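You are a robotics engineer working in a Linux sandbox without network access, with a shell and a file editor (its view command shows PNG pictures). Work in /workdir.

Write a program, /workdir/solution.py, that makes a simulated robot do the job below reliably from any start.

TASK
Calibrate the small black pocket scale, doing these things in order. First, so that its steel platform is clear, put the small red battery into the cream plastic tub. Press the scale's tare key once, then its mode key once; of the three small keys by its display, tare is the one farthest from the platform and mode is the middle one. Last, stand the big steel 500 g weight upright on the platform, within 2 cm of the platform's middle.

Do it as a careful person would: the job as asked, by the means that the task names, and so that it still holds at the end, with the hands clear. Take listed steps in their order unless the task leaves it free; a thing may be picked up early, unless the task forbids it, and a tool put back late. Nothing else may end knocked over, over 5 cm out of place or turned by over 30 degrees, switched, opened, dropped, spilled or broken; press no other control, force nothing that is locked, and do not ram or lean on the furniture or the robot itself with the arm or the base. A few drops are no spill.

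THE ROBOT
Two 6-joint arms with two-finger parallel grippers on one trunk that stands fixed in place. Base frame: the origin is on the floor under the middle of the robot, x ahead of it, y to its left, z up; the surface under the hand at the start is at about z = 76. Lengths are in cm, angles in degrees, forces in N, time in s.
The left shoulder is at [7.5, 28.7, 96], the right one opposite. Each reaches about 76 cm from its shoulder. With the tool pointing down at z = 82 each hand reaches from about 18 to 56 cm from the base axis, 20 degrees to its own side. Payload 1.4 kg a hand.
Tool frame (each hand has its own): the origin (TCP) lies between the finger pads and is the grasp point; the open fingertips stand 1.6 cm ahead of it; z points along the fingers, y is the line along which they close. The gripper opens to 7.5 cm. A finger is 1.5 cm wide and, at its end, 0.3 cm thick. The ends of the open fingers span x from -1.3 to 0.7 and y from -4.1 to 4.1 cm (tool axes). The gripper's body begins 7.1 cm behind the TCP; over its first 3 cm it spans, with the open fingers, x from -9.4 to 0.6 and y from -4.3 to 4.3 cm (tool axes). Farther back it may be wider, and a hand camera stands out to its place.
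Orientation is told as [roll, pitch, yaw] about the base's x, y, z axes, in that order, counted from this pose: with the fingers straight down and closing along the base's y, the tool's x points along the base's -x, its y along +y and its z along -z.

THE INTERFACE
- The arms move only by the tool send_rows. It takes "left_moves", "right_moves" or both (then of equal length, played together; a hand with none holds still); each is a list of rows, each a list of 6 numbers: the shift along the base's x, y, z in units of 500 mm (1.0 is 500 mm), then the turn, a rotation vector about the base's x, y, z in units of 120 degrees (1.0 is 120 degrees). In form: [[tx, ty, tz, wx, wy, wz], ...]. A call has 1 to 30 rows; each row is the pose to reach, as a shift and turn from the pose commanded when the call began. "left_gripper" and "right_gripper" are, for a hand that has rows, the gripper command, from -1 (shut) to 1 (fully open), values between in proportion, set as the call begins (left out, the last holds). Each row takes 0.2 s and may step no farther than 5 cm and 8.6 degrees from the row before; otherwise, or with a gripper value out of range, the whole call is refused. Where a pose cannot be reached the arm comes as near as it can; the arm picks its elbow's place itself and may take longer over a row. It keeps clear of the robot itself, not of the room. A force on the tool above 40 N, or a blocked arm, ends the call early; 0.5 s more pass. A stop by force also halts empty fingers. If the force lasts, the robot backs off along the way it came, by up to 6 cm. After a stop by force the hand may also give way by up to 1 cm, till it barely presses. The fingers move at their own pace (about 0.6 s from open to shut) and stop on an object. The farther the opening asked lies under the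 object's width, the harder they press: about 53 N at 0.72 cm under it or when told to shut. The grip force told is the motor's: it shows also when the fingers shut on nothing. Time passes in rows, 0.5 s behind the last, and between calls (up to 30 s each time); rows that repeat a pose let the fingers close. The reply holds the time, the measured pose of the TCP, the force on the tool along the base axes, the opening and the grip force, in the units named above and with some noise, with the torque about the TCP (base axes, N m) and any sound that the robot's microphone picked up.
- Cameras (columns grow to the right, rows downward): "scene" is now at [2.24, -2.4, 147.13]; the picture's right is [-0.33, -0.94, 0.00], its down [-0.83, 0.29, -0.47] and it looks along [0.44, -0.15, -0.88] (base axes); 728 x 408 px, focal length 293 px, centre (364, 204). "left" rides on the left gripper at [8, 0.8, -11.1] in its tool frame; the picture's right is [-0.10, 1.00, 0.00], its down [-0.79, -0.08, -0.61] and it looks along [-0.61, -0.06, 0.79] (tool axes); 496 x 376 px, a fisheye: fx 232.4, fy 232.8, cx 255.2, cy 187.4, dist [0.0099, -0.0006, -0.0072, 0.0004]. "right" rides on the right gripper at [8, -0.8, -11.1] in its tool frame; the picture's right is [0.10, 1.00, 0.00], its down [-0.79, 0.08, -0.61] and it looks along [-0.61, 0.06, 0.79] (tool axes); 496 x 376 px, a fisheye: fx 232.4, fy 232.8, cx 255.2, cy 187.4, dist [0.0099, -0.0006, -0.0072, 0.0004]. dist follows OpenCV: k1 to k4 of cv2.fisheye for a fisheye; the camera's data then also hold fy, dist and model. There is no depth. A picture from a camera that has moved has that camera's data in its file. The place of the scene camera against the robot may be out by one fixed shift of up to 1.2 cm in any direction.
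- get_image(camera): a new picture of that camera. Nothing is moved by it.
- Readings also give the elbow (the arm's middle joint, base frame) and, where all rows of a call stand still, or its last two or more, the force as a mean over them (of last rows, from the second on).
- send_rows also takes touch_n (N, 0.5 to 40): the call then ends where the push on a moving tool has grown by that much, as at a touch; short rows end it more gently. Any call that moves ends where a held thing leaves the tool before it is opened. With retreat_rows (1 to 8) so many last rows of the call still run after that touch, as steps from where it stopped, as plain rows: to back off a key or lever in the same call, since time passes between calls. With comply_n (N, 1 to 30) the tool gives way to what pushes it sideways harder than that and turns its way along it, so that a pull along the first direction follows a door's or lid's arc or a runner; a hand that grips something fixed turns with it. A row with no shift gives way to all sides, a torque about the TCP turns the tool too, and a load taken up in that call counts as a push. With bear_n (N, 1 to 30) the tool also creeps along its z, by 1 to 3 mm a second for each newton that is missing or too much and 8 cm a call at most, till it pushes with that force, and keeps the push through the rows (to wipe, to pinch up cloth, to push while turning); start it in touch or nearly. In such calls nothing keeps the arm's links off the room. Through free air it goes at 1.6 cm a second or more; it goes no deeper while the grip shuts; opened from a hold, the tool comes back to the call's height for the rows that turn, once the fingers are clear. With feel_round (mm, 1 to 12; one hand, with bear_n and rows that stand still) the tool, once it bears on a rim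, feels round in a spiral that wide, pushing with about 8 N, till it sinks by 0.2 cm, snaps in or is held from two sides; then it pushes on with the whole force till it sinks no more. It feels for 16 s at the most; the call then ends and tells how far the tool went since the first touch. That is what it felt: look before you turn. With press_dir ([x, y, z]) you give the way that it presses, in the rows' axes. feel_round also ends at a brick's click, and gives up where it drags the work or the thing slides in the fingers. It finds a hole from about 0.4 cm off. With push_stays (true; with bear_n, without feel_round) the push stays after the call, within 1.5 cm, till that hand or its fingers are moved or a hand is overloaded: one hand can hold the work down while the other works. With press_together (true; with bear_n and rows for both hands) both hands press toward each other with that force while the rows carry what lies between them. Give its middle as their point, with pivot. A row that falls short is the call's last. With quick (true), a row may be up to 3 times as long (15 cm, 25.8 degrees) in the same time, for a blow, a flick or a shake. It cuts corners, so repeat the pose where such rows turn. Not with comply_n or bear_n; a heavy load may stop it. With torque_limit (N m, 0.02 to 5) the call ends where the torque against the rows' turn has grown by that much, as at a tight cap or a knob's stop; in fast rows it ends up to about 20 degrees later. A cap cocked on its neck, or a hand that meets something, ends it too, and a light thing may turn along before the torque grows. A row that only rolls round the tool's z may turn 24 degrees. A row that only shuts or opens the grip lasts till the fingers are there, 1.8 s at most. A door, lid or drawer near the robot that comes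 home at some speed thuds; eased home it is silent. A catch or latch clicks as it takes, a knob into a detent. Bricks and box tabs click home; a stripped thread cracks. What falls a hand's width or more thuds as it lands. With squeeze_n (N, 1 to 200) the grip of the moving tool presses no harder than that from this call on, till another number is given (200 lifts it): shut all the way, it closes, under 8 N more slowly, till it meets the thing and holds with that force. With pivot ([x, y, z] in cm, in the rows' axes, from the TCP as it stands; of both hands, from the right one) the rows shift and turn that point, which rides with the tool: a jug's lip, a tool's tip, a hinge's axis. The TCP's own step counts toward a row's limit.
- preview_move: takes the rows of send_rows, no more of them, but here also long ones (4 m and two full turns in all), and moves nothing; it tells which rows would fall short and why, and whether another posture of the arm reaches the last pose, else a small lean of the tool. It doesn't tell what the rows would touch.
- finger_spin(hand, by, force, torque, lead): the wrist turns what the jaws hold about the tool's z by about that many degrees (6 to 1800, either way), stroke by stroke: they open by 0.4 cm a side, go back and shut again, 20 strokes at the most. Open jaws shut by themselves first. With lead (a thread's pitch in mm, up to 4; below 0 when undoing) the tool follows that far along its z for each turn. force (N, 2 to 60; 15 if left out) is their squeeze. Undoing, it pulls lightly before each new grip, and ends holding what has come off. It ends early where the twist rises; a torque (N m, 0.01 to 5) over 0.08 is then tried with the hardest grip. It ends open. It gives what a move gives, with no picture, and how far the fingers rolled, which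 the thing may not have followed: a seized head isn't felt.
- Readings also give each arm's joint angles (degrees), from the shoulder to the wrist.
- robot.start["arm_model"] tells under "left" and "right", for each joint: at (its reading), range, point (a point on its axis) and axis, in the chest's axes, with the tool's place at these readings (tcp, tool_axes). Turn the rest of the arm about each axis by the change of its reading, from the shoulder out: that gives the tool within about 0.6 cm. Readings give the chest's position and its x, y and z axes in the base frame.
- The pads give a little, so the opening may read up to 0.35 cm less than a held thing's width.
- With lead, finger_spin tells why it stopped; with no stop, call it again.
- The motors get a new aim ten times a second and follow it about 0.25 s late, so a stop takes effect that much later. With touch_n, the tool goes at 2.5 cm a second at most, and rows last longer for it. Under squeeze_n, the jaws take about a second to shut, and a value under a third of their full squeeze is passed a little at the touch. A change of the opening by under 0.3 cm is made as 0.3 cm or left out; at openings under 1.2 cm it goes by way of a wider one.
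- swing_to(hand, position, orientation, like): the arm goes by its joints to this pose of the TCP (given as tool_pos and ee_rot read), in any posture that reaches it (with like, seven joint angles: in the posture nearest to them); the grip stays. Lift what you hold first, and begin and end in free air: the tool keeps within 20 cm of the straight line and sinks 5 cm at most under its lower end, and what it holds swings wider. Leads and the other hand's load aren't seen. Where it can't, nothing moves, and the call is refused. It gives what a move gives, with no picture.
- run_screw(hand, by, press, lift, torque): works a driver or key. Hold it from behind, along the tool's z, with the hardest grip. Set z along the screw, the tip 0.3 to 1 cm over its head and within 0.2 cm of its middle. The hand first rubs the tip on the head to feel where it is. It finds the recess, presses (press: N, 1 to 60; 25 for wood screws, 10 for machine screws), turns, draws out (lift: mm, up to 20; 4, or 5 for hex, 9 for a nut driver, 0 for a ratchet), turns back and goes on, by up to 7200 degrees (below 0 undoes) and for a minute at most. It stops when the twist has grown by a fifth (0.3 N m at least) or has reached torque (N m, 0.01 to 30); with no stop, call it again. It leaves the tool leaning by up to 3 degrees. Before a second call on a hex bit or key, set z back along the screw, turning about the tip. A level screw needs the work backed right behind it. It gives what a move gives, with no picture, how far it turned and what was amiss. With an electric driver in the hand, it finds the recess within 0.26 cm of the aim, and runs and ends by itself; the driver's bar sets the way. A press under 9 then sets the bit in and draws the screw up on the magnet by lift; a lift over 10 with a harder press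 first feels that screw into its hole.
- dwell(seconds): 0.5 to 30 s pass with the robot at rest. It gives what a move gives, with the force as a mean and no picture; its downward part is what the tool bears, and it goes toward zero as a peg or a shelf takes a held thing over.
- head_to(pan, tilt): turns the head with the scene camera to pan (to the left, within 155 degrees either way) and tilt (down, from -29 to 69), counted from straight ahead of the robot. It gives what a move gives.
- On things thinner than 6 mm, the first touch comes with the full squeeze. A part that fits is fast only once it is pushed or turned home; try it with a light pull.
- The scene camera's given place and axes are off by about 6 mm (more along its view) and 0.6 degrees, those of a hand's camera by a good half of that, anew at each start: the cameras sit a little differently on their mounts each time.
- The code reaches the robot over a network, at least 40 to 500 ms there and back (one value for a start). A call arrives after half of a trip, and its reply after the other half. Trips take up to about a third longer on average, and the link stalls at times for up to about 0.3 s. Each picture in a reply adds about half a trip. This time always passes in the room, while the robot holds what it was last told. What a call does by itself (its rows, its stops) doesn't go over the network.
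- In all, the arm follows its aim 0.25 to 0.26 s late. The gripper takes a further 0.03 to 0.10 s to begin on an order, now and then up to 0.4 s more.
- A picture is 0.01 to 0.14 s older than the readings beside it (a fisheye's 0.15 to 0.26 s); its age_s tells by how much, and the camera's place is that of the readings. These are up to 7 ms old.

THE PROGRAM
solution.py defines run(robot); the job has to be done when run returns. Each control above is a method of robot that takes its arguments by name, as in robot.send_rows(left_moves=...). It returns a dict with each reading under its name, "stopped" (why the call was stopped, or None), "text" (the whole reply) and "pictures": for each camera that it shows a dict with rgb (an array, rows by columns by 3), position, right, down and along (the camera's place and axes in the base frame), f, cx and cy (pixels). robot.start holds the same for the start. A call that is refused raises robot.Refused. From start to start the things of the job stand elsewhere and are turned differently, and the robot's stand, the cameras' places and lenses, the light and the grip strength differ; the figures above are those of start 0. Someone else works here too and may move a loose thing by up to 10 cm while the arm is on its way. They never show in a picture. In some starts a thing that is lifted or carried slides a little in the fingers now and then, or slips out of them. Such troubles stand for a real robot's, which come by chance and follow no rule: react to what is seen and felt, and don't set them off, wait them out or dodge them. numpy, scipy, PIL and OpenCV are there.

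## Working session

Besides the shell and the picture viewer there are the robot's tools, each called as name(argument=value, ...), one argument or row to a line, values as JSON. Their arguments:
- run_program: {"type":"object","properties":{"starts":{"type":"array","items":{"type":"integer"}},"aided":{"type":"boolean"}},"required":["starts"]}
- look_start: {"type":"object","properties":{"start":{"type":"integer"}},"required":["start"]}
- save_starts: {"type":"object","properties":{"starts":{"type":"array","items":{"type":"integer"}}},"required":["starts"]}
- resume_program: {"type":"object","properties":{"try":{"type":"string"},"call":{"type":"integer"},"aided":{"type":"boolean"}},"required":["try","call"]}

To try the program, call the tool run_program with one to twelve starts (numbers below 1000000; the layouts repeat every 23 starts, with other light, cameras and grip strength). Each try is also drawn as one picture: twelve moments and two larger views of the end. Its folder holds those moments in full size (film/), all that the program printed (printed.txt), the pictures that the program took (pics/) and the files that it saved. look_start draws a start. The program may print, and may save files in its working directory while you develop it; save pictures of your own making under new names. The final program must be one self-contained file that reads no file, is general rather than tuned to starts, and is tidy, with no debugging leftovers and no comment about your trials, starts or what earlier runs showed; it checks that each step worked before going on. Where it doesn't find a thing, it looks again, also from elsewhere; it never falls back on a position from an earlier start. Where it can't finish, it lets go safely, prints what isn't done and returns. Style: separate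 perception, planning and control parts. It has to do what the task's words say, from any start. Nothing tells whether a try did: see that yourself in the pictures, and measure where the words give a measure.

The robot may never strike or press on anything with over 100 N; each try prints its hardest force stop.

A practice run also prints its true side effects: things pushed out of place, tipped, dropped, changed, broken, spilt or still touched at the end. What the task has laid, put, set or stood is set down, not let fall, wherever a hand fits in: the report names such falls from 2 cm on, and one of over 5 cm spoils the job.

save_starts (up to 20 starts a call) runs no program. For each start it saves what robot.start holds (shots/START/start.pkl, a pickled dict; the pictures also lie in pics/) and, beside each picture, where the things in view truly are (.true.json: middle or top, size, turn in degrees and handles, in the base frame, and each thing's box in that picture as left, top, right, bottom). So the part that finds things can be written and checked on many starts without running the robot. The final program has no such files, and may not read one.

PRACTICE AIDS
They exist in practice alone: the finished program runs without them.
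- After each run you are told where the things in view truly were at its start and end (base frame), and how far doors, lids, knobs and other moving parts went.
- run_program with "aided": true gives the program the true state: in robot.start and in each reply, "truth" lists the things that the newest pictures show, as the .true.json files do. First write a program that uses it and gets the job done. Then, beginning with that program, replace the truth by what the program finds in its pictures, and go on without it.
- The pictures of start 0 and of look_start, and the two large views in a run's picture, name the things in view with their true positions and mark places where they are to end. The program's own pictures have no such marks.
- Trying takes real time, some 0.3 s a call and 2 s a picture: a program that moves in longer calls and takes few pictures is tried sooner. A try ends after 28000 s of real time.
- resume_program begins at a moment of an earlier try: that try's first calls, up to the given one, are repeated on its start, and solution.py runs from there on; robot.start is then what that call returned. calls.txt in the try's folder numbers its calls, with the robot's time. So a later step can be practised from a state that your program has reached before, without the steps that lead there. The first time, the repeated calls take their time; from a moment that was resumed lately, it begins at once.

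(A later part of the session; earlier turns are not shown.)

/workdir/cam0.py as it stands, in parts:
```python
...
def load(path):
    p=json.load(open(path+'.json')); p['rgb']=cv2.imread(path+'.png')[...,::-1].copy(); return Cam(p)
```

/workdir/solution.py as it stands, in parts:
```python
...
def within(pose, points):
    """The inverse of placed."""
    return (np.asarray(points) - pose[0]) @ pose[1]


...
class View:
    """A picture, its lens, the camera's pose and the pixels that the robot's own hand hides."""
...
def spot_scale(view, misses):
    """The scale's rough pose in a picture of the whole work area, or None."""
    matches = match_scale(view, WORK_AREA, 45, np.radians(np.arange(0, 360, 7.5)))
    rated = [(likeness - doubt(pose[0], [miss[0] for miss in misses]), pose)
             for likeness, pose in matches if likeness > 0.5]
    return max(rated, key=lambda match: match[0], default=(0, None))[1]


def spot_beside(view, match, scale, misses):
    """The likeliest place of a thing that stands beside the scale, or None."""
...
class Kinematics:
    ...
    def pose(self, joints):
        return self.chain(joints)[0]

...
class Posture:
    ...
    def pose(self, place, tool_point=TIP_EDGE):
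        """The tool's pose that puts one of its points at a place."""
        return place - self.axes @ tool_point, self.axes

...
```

View /workdir/runs/039_start99/film.png

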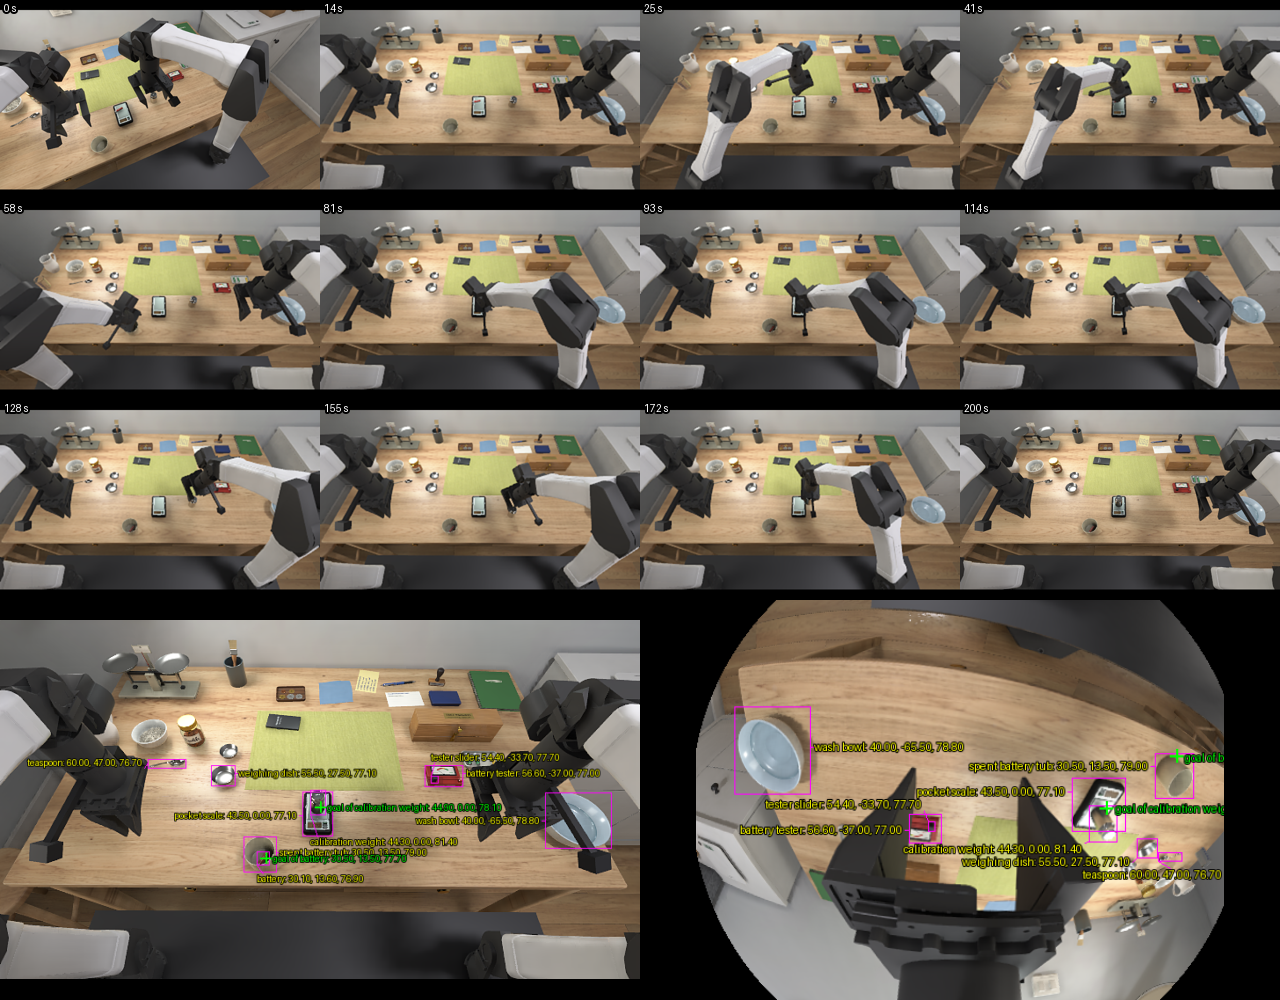

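View /workdir/runs/040_start108/film.png

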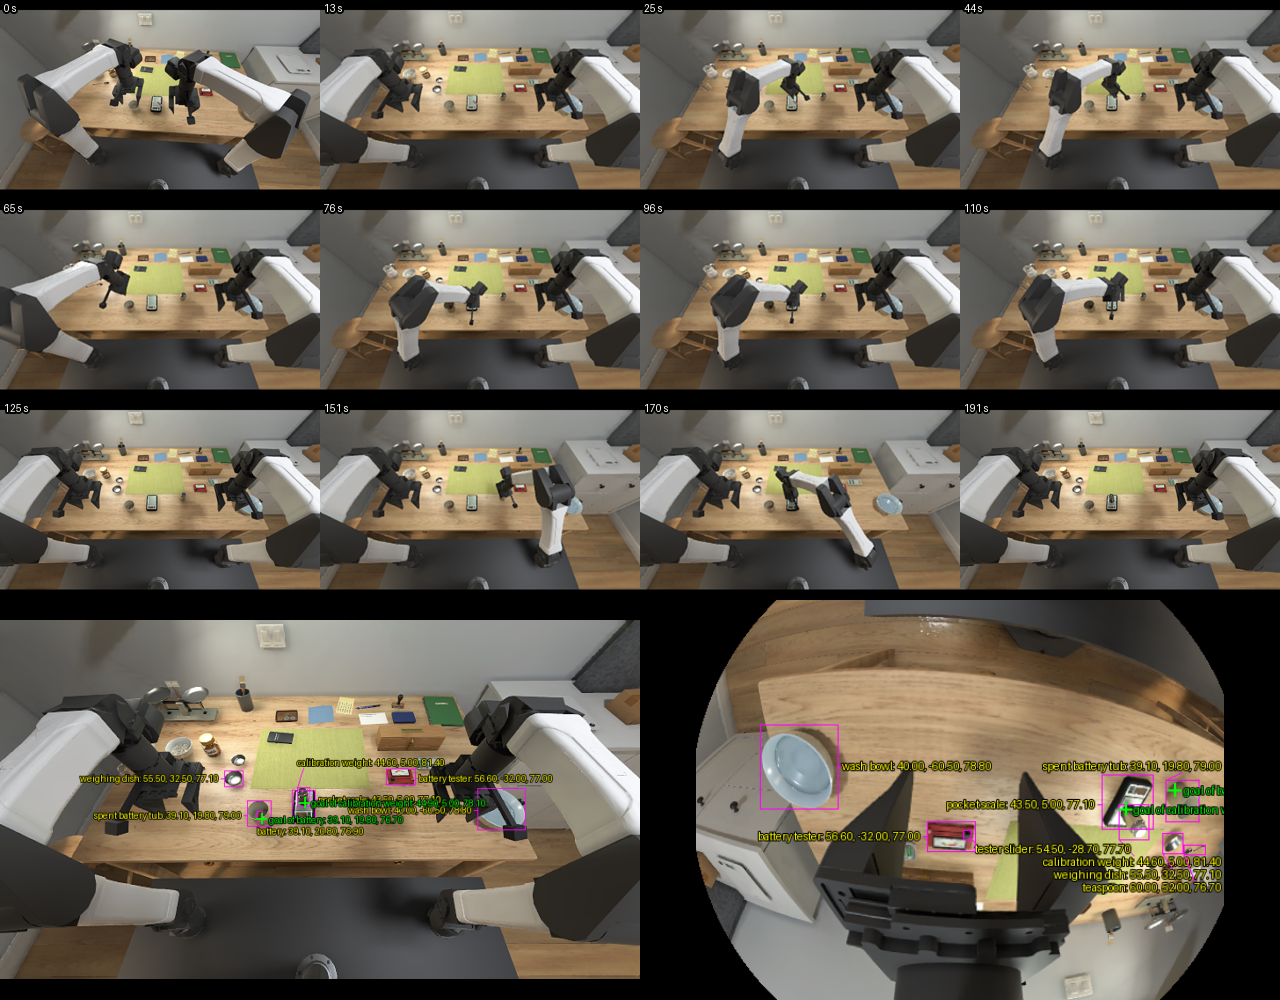

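```bash
cd /workdir && ls runs/040_start108/pics | grep png | tr '\n' ' '; python - <<'E'
import sys,glob,json,cv2,numpy as np
import solution as S
d='runs/040_start108/pics/'
fs=sorted(glob.glob(d+'*.png'))
sc=[f for f in fs if 'scene' in f]
def V(f):
    pic=json.load(open(f[:-4]+'.json')); pic['rgb']=cv2.imread(f)[...,::-1]; return S.View(pic)
for f in sc[1:]:
    v=V(f); s=S.spot_scale(v,[]); print(f,s[0].round(1),S.spot_beside(v,S.match_weight,s,[]))
i=fs.index(sc[-1]); print(fs[i-2:i])
a=[cv2.imread(f) for f in fs[i-2:i]]
b=cv2.resize(cv2.imread(sc[1])[130:300,230:500],None,fx=2.2,fy=2.2)
b=cv2.resize(b,(b.shape[1],376))
cv2.imwrite('v/a.png',np.hstack(a+[b]))
E
```

```text
000_left.png 000_right.png 000_scene.png 005_scene.png 011_left.png 015_left.png 018_left.png 020_left.png 035_left.png 037_left.png 039_left.png 047_left.png 049_left.png 052_left.png 054_left.png 056_left.png 057_left.png 060_left.png 062_left.png 067_left.png 070_left.png 072_left.png 074_left.png 075_left.png 078_left.png 080_left.png 087_left.png 090_left.png 094_scene.png 099_right.png 101_right.png 105_right.png 107_right.png 109_right.png 115_right.png 117_right.png 120_right.png 122_right.png 124_right.png 126_right.png 138_right.png runs/040_start108/pics/005_scene.png [44.8  5.9 76. ] [54.28571701 31.9285717  76.        ]
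runs/040_start108/pics/094_scene.png [44.8  5.9 76. ] [54.28571701 31.9285717  76.        ]
['runs/040_start108/pics/087_left.png', 'runs/040_start108/pics/090_left.png']
```

View /workdir/v/a.png

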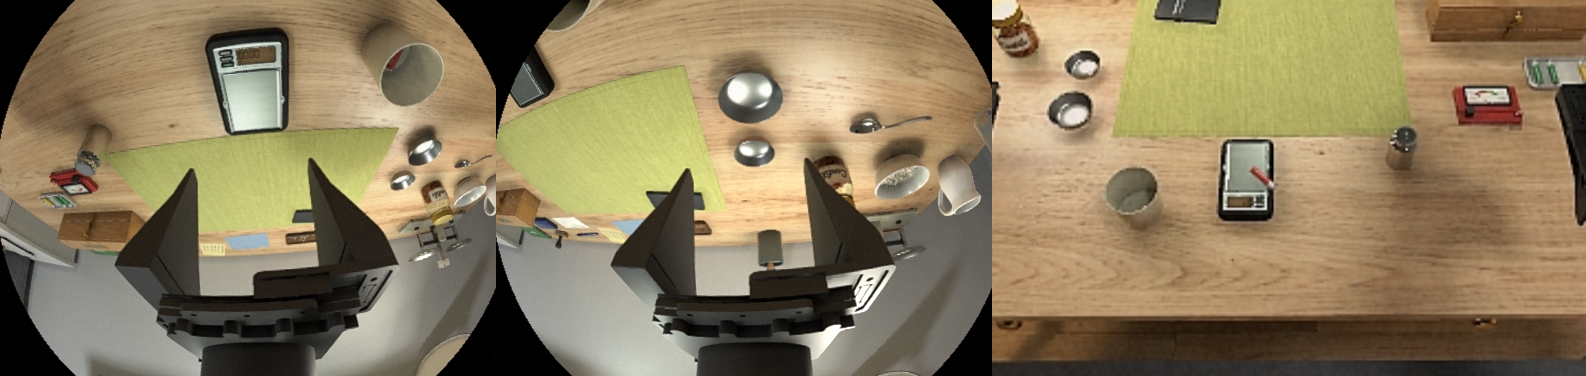

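```bash
cd /workdir && grep -n "^def \|^class " src/12_things.py; sed -n '/^def match_weight/,/^def [a-z_]*(/p;/^def spot_beside/,/^def /p' src/12_things.py; sed -n '1,/^def match_weight/p' src/12_things.py | head -120
```

```text
1:def ground_grid(middle, half, step):
7:def best_places(places, likeness, least):
13:def greyness(view, middle):
22:def arc(radius, z, first, last, count):
27:def facing(view, places, points):
34:def seen_mean(values, seen):
39:def round_outline(points, outward, room):
45:def towards_camera(view, place):
49:def trial_places(view, match, expected, least):
59:def match_tub(view, middle, half):
76:def find_tub(view, expected):
88:def match_weight(view, middle, half, alone=0.5):
107:def weight_body(foot):
111:def find_weight_on_table(view, expected):
127:def band_axes(view, middles, axis):
137:def match_fallen_weight(view, scale, middle, yaws):
161:def fallen_weight_outline():
170:def find_fallen_weight(view, scale, expected, axis=None):
186:def weight_slide(view, foot):
197:def find_weight_on_scale(view, expected):
def match_weight(view, middle, half, alone=0.5):
    """Places that look like the weight: a grey knob and shoulder on a wall that mirrors the top.

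    alone tells how much it counts against a place that the grey goes on to one side.
    """
    places, grey = ground_grid(middle, half, 0.5), greyness(view, middle)
    steel = np.vstack([arc(0.5, 6.6, 0, 270, 4), arc(1.2, 6.5, 0, 320, 9), arc(1.6, 4.9, -75, 75, 7)])
    beside = np.vstack([arc(2.4, 6.3, 100, 260, 9), arc(2.6, 4.2, -100, 100, 11)])
    inner, (outer, seen) = (view.sample(grey, facing(view, places, points)) for points in (steel, beside))
    greyest_side = np.sort(np.where(seen, outer, 0.5))[..., -5:].mean(-1)
    around = (1 - alone) * seen_mean(outer, seen) + alone * greyest_side
    top = seen_mean(*inner) - around - 0.5 * (1 - seen.mean(-1))
    logs, wall = np.log(view.brightness() + 8), np.array([[1.9, 0.0, z] for z in (1.0, 2.0, 3.0)])
    left, centre, right = (view.sample(logs, facing(view, places, wall + [0, y, 0]))[0]
                           for y in (3.0, 0.0, -3.0))
    shade = np.tanh((np.minimum(left, right) - centre) / 0.15).mean(-1)
    return places, top + 0.25 * shade


def weight_body(foot):
def ground_grid(middle, half, step):
    steps = np.arange(-half, half + step / 2, step)
    x, y = np.meshgrid(middle[0] + steps, middle[1] + steps, indexing="ij")
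    return np.dstack([x, y, np.full_like(x, TABLE_Z)])


def best_places(places, likeness, least):
    """The local maxima of a likeness that reach least, the likeliest first."""
    tops = (likeness == maximum_filter(likeness, 9)) & (likeness >= least)
    return list(places[tops][np.argsort(-likeness[tops])])


def greyness(view, middle):
    """0 where a picture is as warm as the wooden top round middle, 1 where it is grey as steel."""
    logs = np.log(view.rgb + 8.0)
    warmth = gaussian_filter(logs[..., 0] - logs[..., 2], 0.6)
    values, seen = view.sample(warmth, ground_grid(middle, 16, 1.0))
    wood = np.percentile(values[seen], 60) if seen.any() else np.median(warmth)
    return np.clip((wood - warmth) / 0.38, 0, 1)


def arc(radius, z, first, last, count):
    angles = np.radians(np.linspace(first, last, count))
    return np.c_[radius * np.cos(angles), radius * np.sin(angles), np.full(count, z)]


def facing(view, places, points):
    """Points round each place, in a frame whose x points from there towards the camera."""
    towards = unit((view.pose[0] - places) * [1, 1, 0])[..., None, :]
    return (places[..., None, :] + points[:, :1] * towards + points[:, 1:2] * np.cross(UP, towards)
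            + points[:, 2:] * UP)


def seen_mean(values, seen):
    """The mean of what is in view; where most is hidden, it counts for less."""
    return (values * seen).sum(-1) / np.maximum(seen.sum(-1), 0.7 * seen.shape[-1])


def round_outline(points, outward, room):
    radial = unit(points * [1, 1, 0])
    return Outline(points, np.cross(UP, radial), radial * np.reshape(outward, (-1, 1)),
                   room * np.ones(len(points)))


def towards_camera(view, place):
    return place, turned_by(bearing(view.pose[0] - place))


def trial_places(view, match, expected, least):
    """Where to try a fit: at the expected place and the likeliest ones near it, then round them."""
    yield expected
    places = best_places(*match(view, expected, 14), least)[:4]
    yield from places
    for place in places:
        yield from place + arc(0.7, 0.0, 0, 300, 6)
    yield from expected + np.vstack([arc(1.0, 0, 0, 300, 6), arc(2.0, 0, 0, 330, 12)])


def match_tub(view, middle, half):
    """How much places look like the tub: a thin pale rim round a dim inside, half as warm as wood."""
    places, circle = ground_grid(middle, half, 0.5), arc(1.0, 0.0, 0, 345, 24)
    logs = np.log(view.brightness() + 8)
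    size = 2 * int(0.2 * view.pixels_per_cm(middle) + 0.7) + 1
    ridges = maximum_filter(cv2.morphologyEx(logs, cv2.MORPH_TOPHAT, np.ones((size + 2,) * 2)), size)

    def ring(image, radius):
        return view.sample(image, places[..., None, :] + radius * circle + TUB_HEIGHT * UP)

    (core, _), (outside, _), (rim, seen), (plain, _) = (
        ring(logs, 1.6), ring(logs, 4.2), ring(ridges, TUB_RADIUS), ring(ridges, 2.4))
    shape = seen_mean(np.tanh((rim - plain) / 0.06) + np.tanh((outside - core) / 0.15), seen) / 2
    grey = seen_mean(*ring(greyness(view, middle), 2.2))
    return places, shape - 2 * np.maximum(abs(grey - 0.45) - 0.25, 0)


def find_tub(view, expected):
    """The place of the tub's foot in a hand's picture, or None."""
    points = np.vstack([arc(TUB_RADIUS + side * 0.06, TUB_HEIGHT, 0, 354, 60) for side in (-1, 1)])
    outline = round_outline(points, np.repeat([1, -1], 60), np.repeat([1.0, 0.2], 60))
    image = view.brightness()
    fits = (fit_outline(view, image, outline, (place, np.eye(3)), (0.7, 0.5, 0.2, 0.15), 3,
                        [0.02, 0.02, 1.0] + [1e4] * 3, tolerance=1.0)
            for place in trial_places(view, match_tub, expected, 0.3))
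    pose = best_fit((fit for fit in fits if fit.visible > 0.5), 0.55, 0.8)
    return pose and pose[0]


def match_weight(view, middle, half, alone=0.5):
```

```bash
cd /workdir; grep -n -A22 "^def spot_beside" solution.py; cat > t80.py <<'E'
import glob,json,cv2,numpy as np,re
import solution as S
def V(f):
    pic=json.load(open(f[:-4]+'.json')); pic['rgb']=cv2.imread(f)[...,::-1]; return S.View(pic)
seen=set()
for d in sorted(glob.glob('runs/0[2-4]*')):
    n=int(d.split('start')[1].split('_')[0])
    sc=sorted(glob.glob(d+'/pics/*_scene.png'))
    if n in seen or len(sc)<2: continue
    v=V(sc[1])
    if abs(v.pose[1][1,2])>0.05: continue
    seen.add(n)
    s=S.spot_scale(v,[])
    if s is None: print(d,'no scale'); continue
    w=S.spot_beside(v,S.match_weight,s,[]); t=S.spot_beside(v,S.match_tub,s,[])
    print(n,n%23,S.within(s,w)[:2].round(0),S.within(s,t)[:2].round(0),end=' | ')
E
python t80.py
```

```text
723:def spot_beside(view, match, scale, misses):
724-    """The likeliest place of a thing that stands beside the scale, or None."""
725-    places, likeness = match(view, scale[0], 45)
726-    local = abs(within(scale, places)[..., :2])
727-    far = (np.maximum(np.linalg.norm(local, axis=-1) - 30, 0)
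728-           + np.maximum(np.linalg.norm(places[..., :2], axis=-1) - 66, 0))
729-    likeness = likeness - 0.025 * far - (local < SCALE_HALF + 1).all(-1)
730-    rated = np.where(likeness > 0.35, likeness - doubt(places, misses), -np.inf)
731-    return places[np.unravel_index(rated.argmax(), rated.shape)] if likeness.max() > 0.35 else None
732-
733-
734-def doubt(places, misses):
735-    """Counts against places where a close look has found nothing."""
736-    return sum(0.15 * (np.linalg.norm(places - miss, axis=-1) < 6) for miss in misses)
737-
738-
739-# ----------------------------------------------------------------------------------------------
740-# Planning: how the hand should stand for each piece of work
741-# ----------------------------------------------------------------------------------------------
742-
743-HOVER = 9.0                # how far above its work a hand waits and travels
744-BATTERY_OPENING, KNOB_OPENING, WEIGHT_OPENING = 2.6, 5.4, 6.6
745-BATTERY_GRIP = 0.25        # the height of the fingertips' edge above the battery's underside
1 1 [  0. -14.] [-5. 11.] | 12 12 [  6. -24.] [ 2. 22.] | 14 14 [  2. -18.] [-10.  15.] | 18 18 [  2. -22.] [-6. 10.] | 10 10 [ -4. -28.] [ 1. 24.] | 4 4 [  5. -19.] [-7. 18.] | 49 3 [ -5. -26.] [-8. 10.] | 51 5 [-10. -18.] [ 3. 29.] | 52 6 [-10. -25.] [-6. 22.] | 53 7 [  2. -18.] [-12.  13.] | 54 8 [ -2. -13.] [-2. 30.] | 55 9 [ -2. -17.] [ 2. 18.] | 56 10 [ -3. -28.] [ 1. 24.] | 57 11 [ -7. -16.] [-8. 12.] | 58 12 [  6. -24.] [ 1. 22.] | 59 13 [  6. -10.] [ 0. 19.] | 60 14 [  2. -19.] [-10.  16.] | 61 15 [ -2. -25.] [-8. 18.] | 62 16 [  4. -23.] [-4. 14.] | 63 17 [  0. -22.] [-2. 12.] | 0 0 [-10. -12.] [ 2. 25.] | 13 13 [  6. -10.] [-0. 19.] | 19 19 [ -0. -16.] [-7. 16.] | 21 21 [  2. -20.] [-5. 12.] | 8 8 [ -2.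 -13.] [-0. 30.] | 64 18 [  2. -21.] [-6. 10.] | 65 19 [ -2. -16.] [-6. 16.] | 66 20 [  4. -10.] [-7. 12.] | 67 21 [  2. -20.] [-5. 12.] | 68 22 [ -1. -20.] [-2. 13.] | 69 0 [-10. -12.] [ 3. 26.] | 70 1 [  0. -14.] [-5. 11.] | 71 2 [-4. -9.] [-2. 20.] | 72 3 [ -4. -26.] [-8.  9.] | 73 4 [  5. -19.] [-7. 18.] | 74 5 [-10. -18.] [ 3. 30.] | 75 6 [-10. -24.] [-6. 23.] | 5 5 [-10. -18.] [ 2. 30.] | 42 19 [ -1. -16.] [-7. 16.] | 76 7 [  2. -18.] [-13.  13.] | 77 8 [ -2. -13.] [-0. 30.] | 78 9 [ -2. -17.] [ 2. 18.] | 79 10 [ -4. -28.] [ 1. 24.] | 80 11 [ -7. -15.] [-8. 12.] | 81 12 [  6. -24.] [ 2. 22.] | 82 13 [  5. -10.] [ 0. 20.] | 83 14 [  2. -18.] [-10.  15.] | 84 15 [ -3. -26.] [-8. 18.] | 85 16 [  4. -22.] [-4. 14.] | 86 17 [ -0. -22.] [-2. 12.] | 88 19 [ -1. -16.] [-6. 16.] | 100 8 [ -2. -13.] [-1. 30.] | 101 9 [ -2. -17.] [ 3. 19.] | 102 10 [ -4. -27.] [ 2. 24.] | 103 11 [ -7. -16.] [-8. 12.] | 92 0 [-10. -12.] [ 2. 26.] | 93 1 [  2. -14.] [-6. 11.] | 94 2 [ -4. -10.] [-2. 19.] | 95 3 [ -4. -26.] [-8. 10.] | 96 4 [  5. -19.] [-7. 18.] | 97 5 [-10. -18.] [ 2. 29.] | 98 6 [-10. -24.] [-5. 22.] | 99 7 [  2. -18.] [-12.  14.] | 104 12 [  5. -23.] [ 1. 20.] | 105 13 [  6. -10.] [-0. 20.] | 106 14 [  2. -19.] [-10.  16.] | 107 15 [ -3. -26.] [-8. 18.] | 108 16 [10. 26.] [-4. 15.] | 109 17 [  0. -22.] [-2. 12.] | 110 18 [  2. -22.] [-6. 10.] | 111 19 [ -0. -16.] [-7. 16.] | 112 20 [  5. -10.] [-7. 12.] | 113 21 [  2. -20.] [-5. 12.] | 114 22 [ -1. -19.] [-2. 13.] | 
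```

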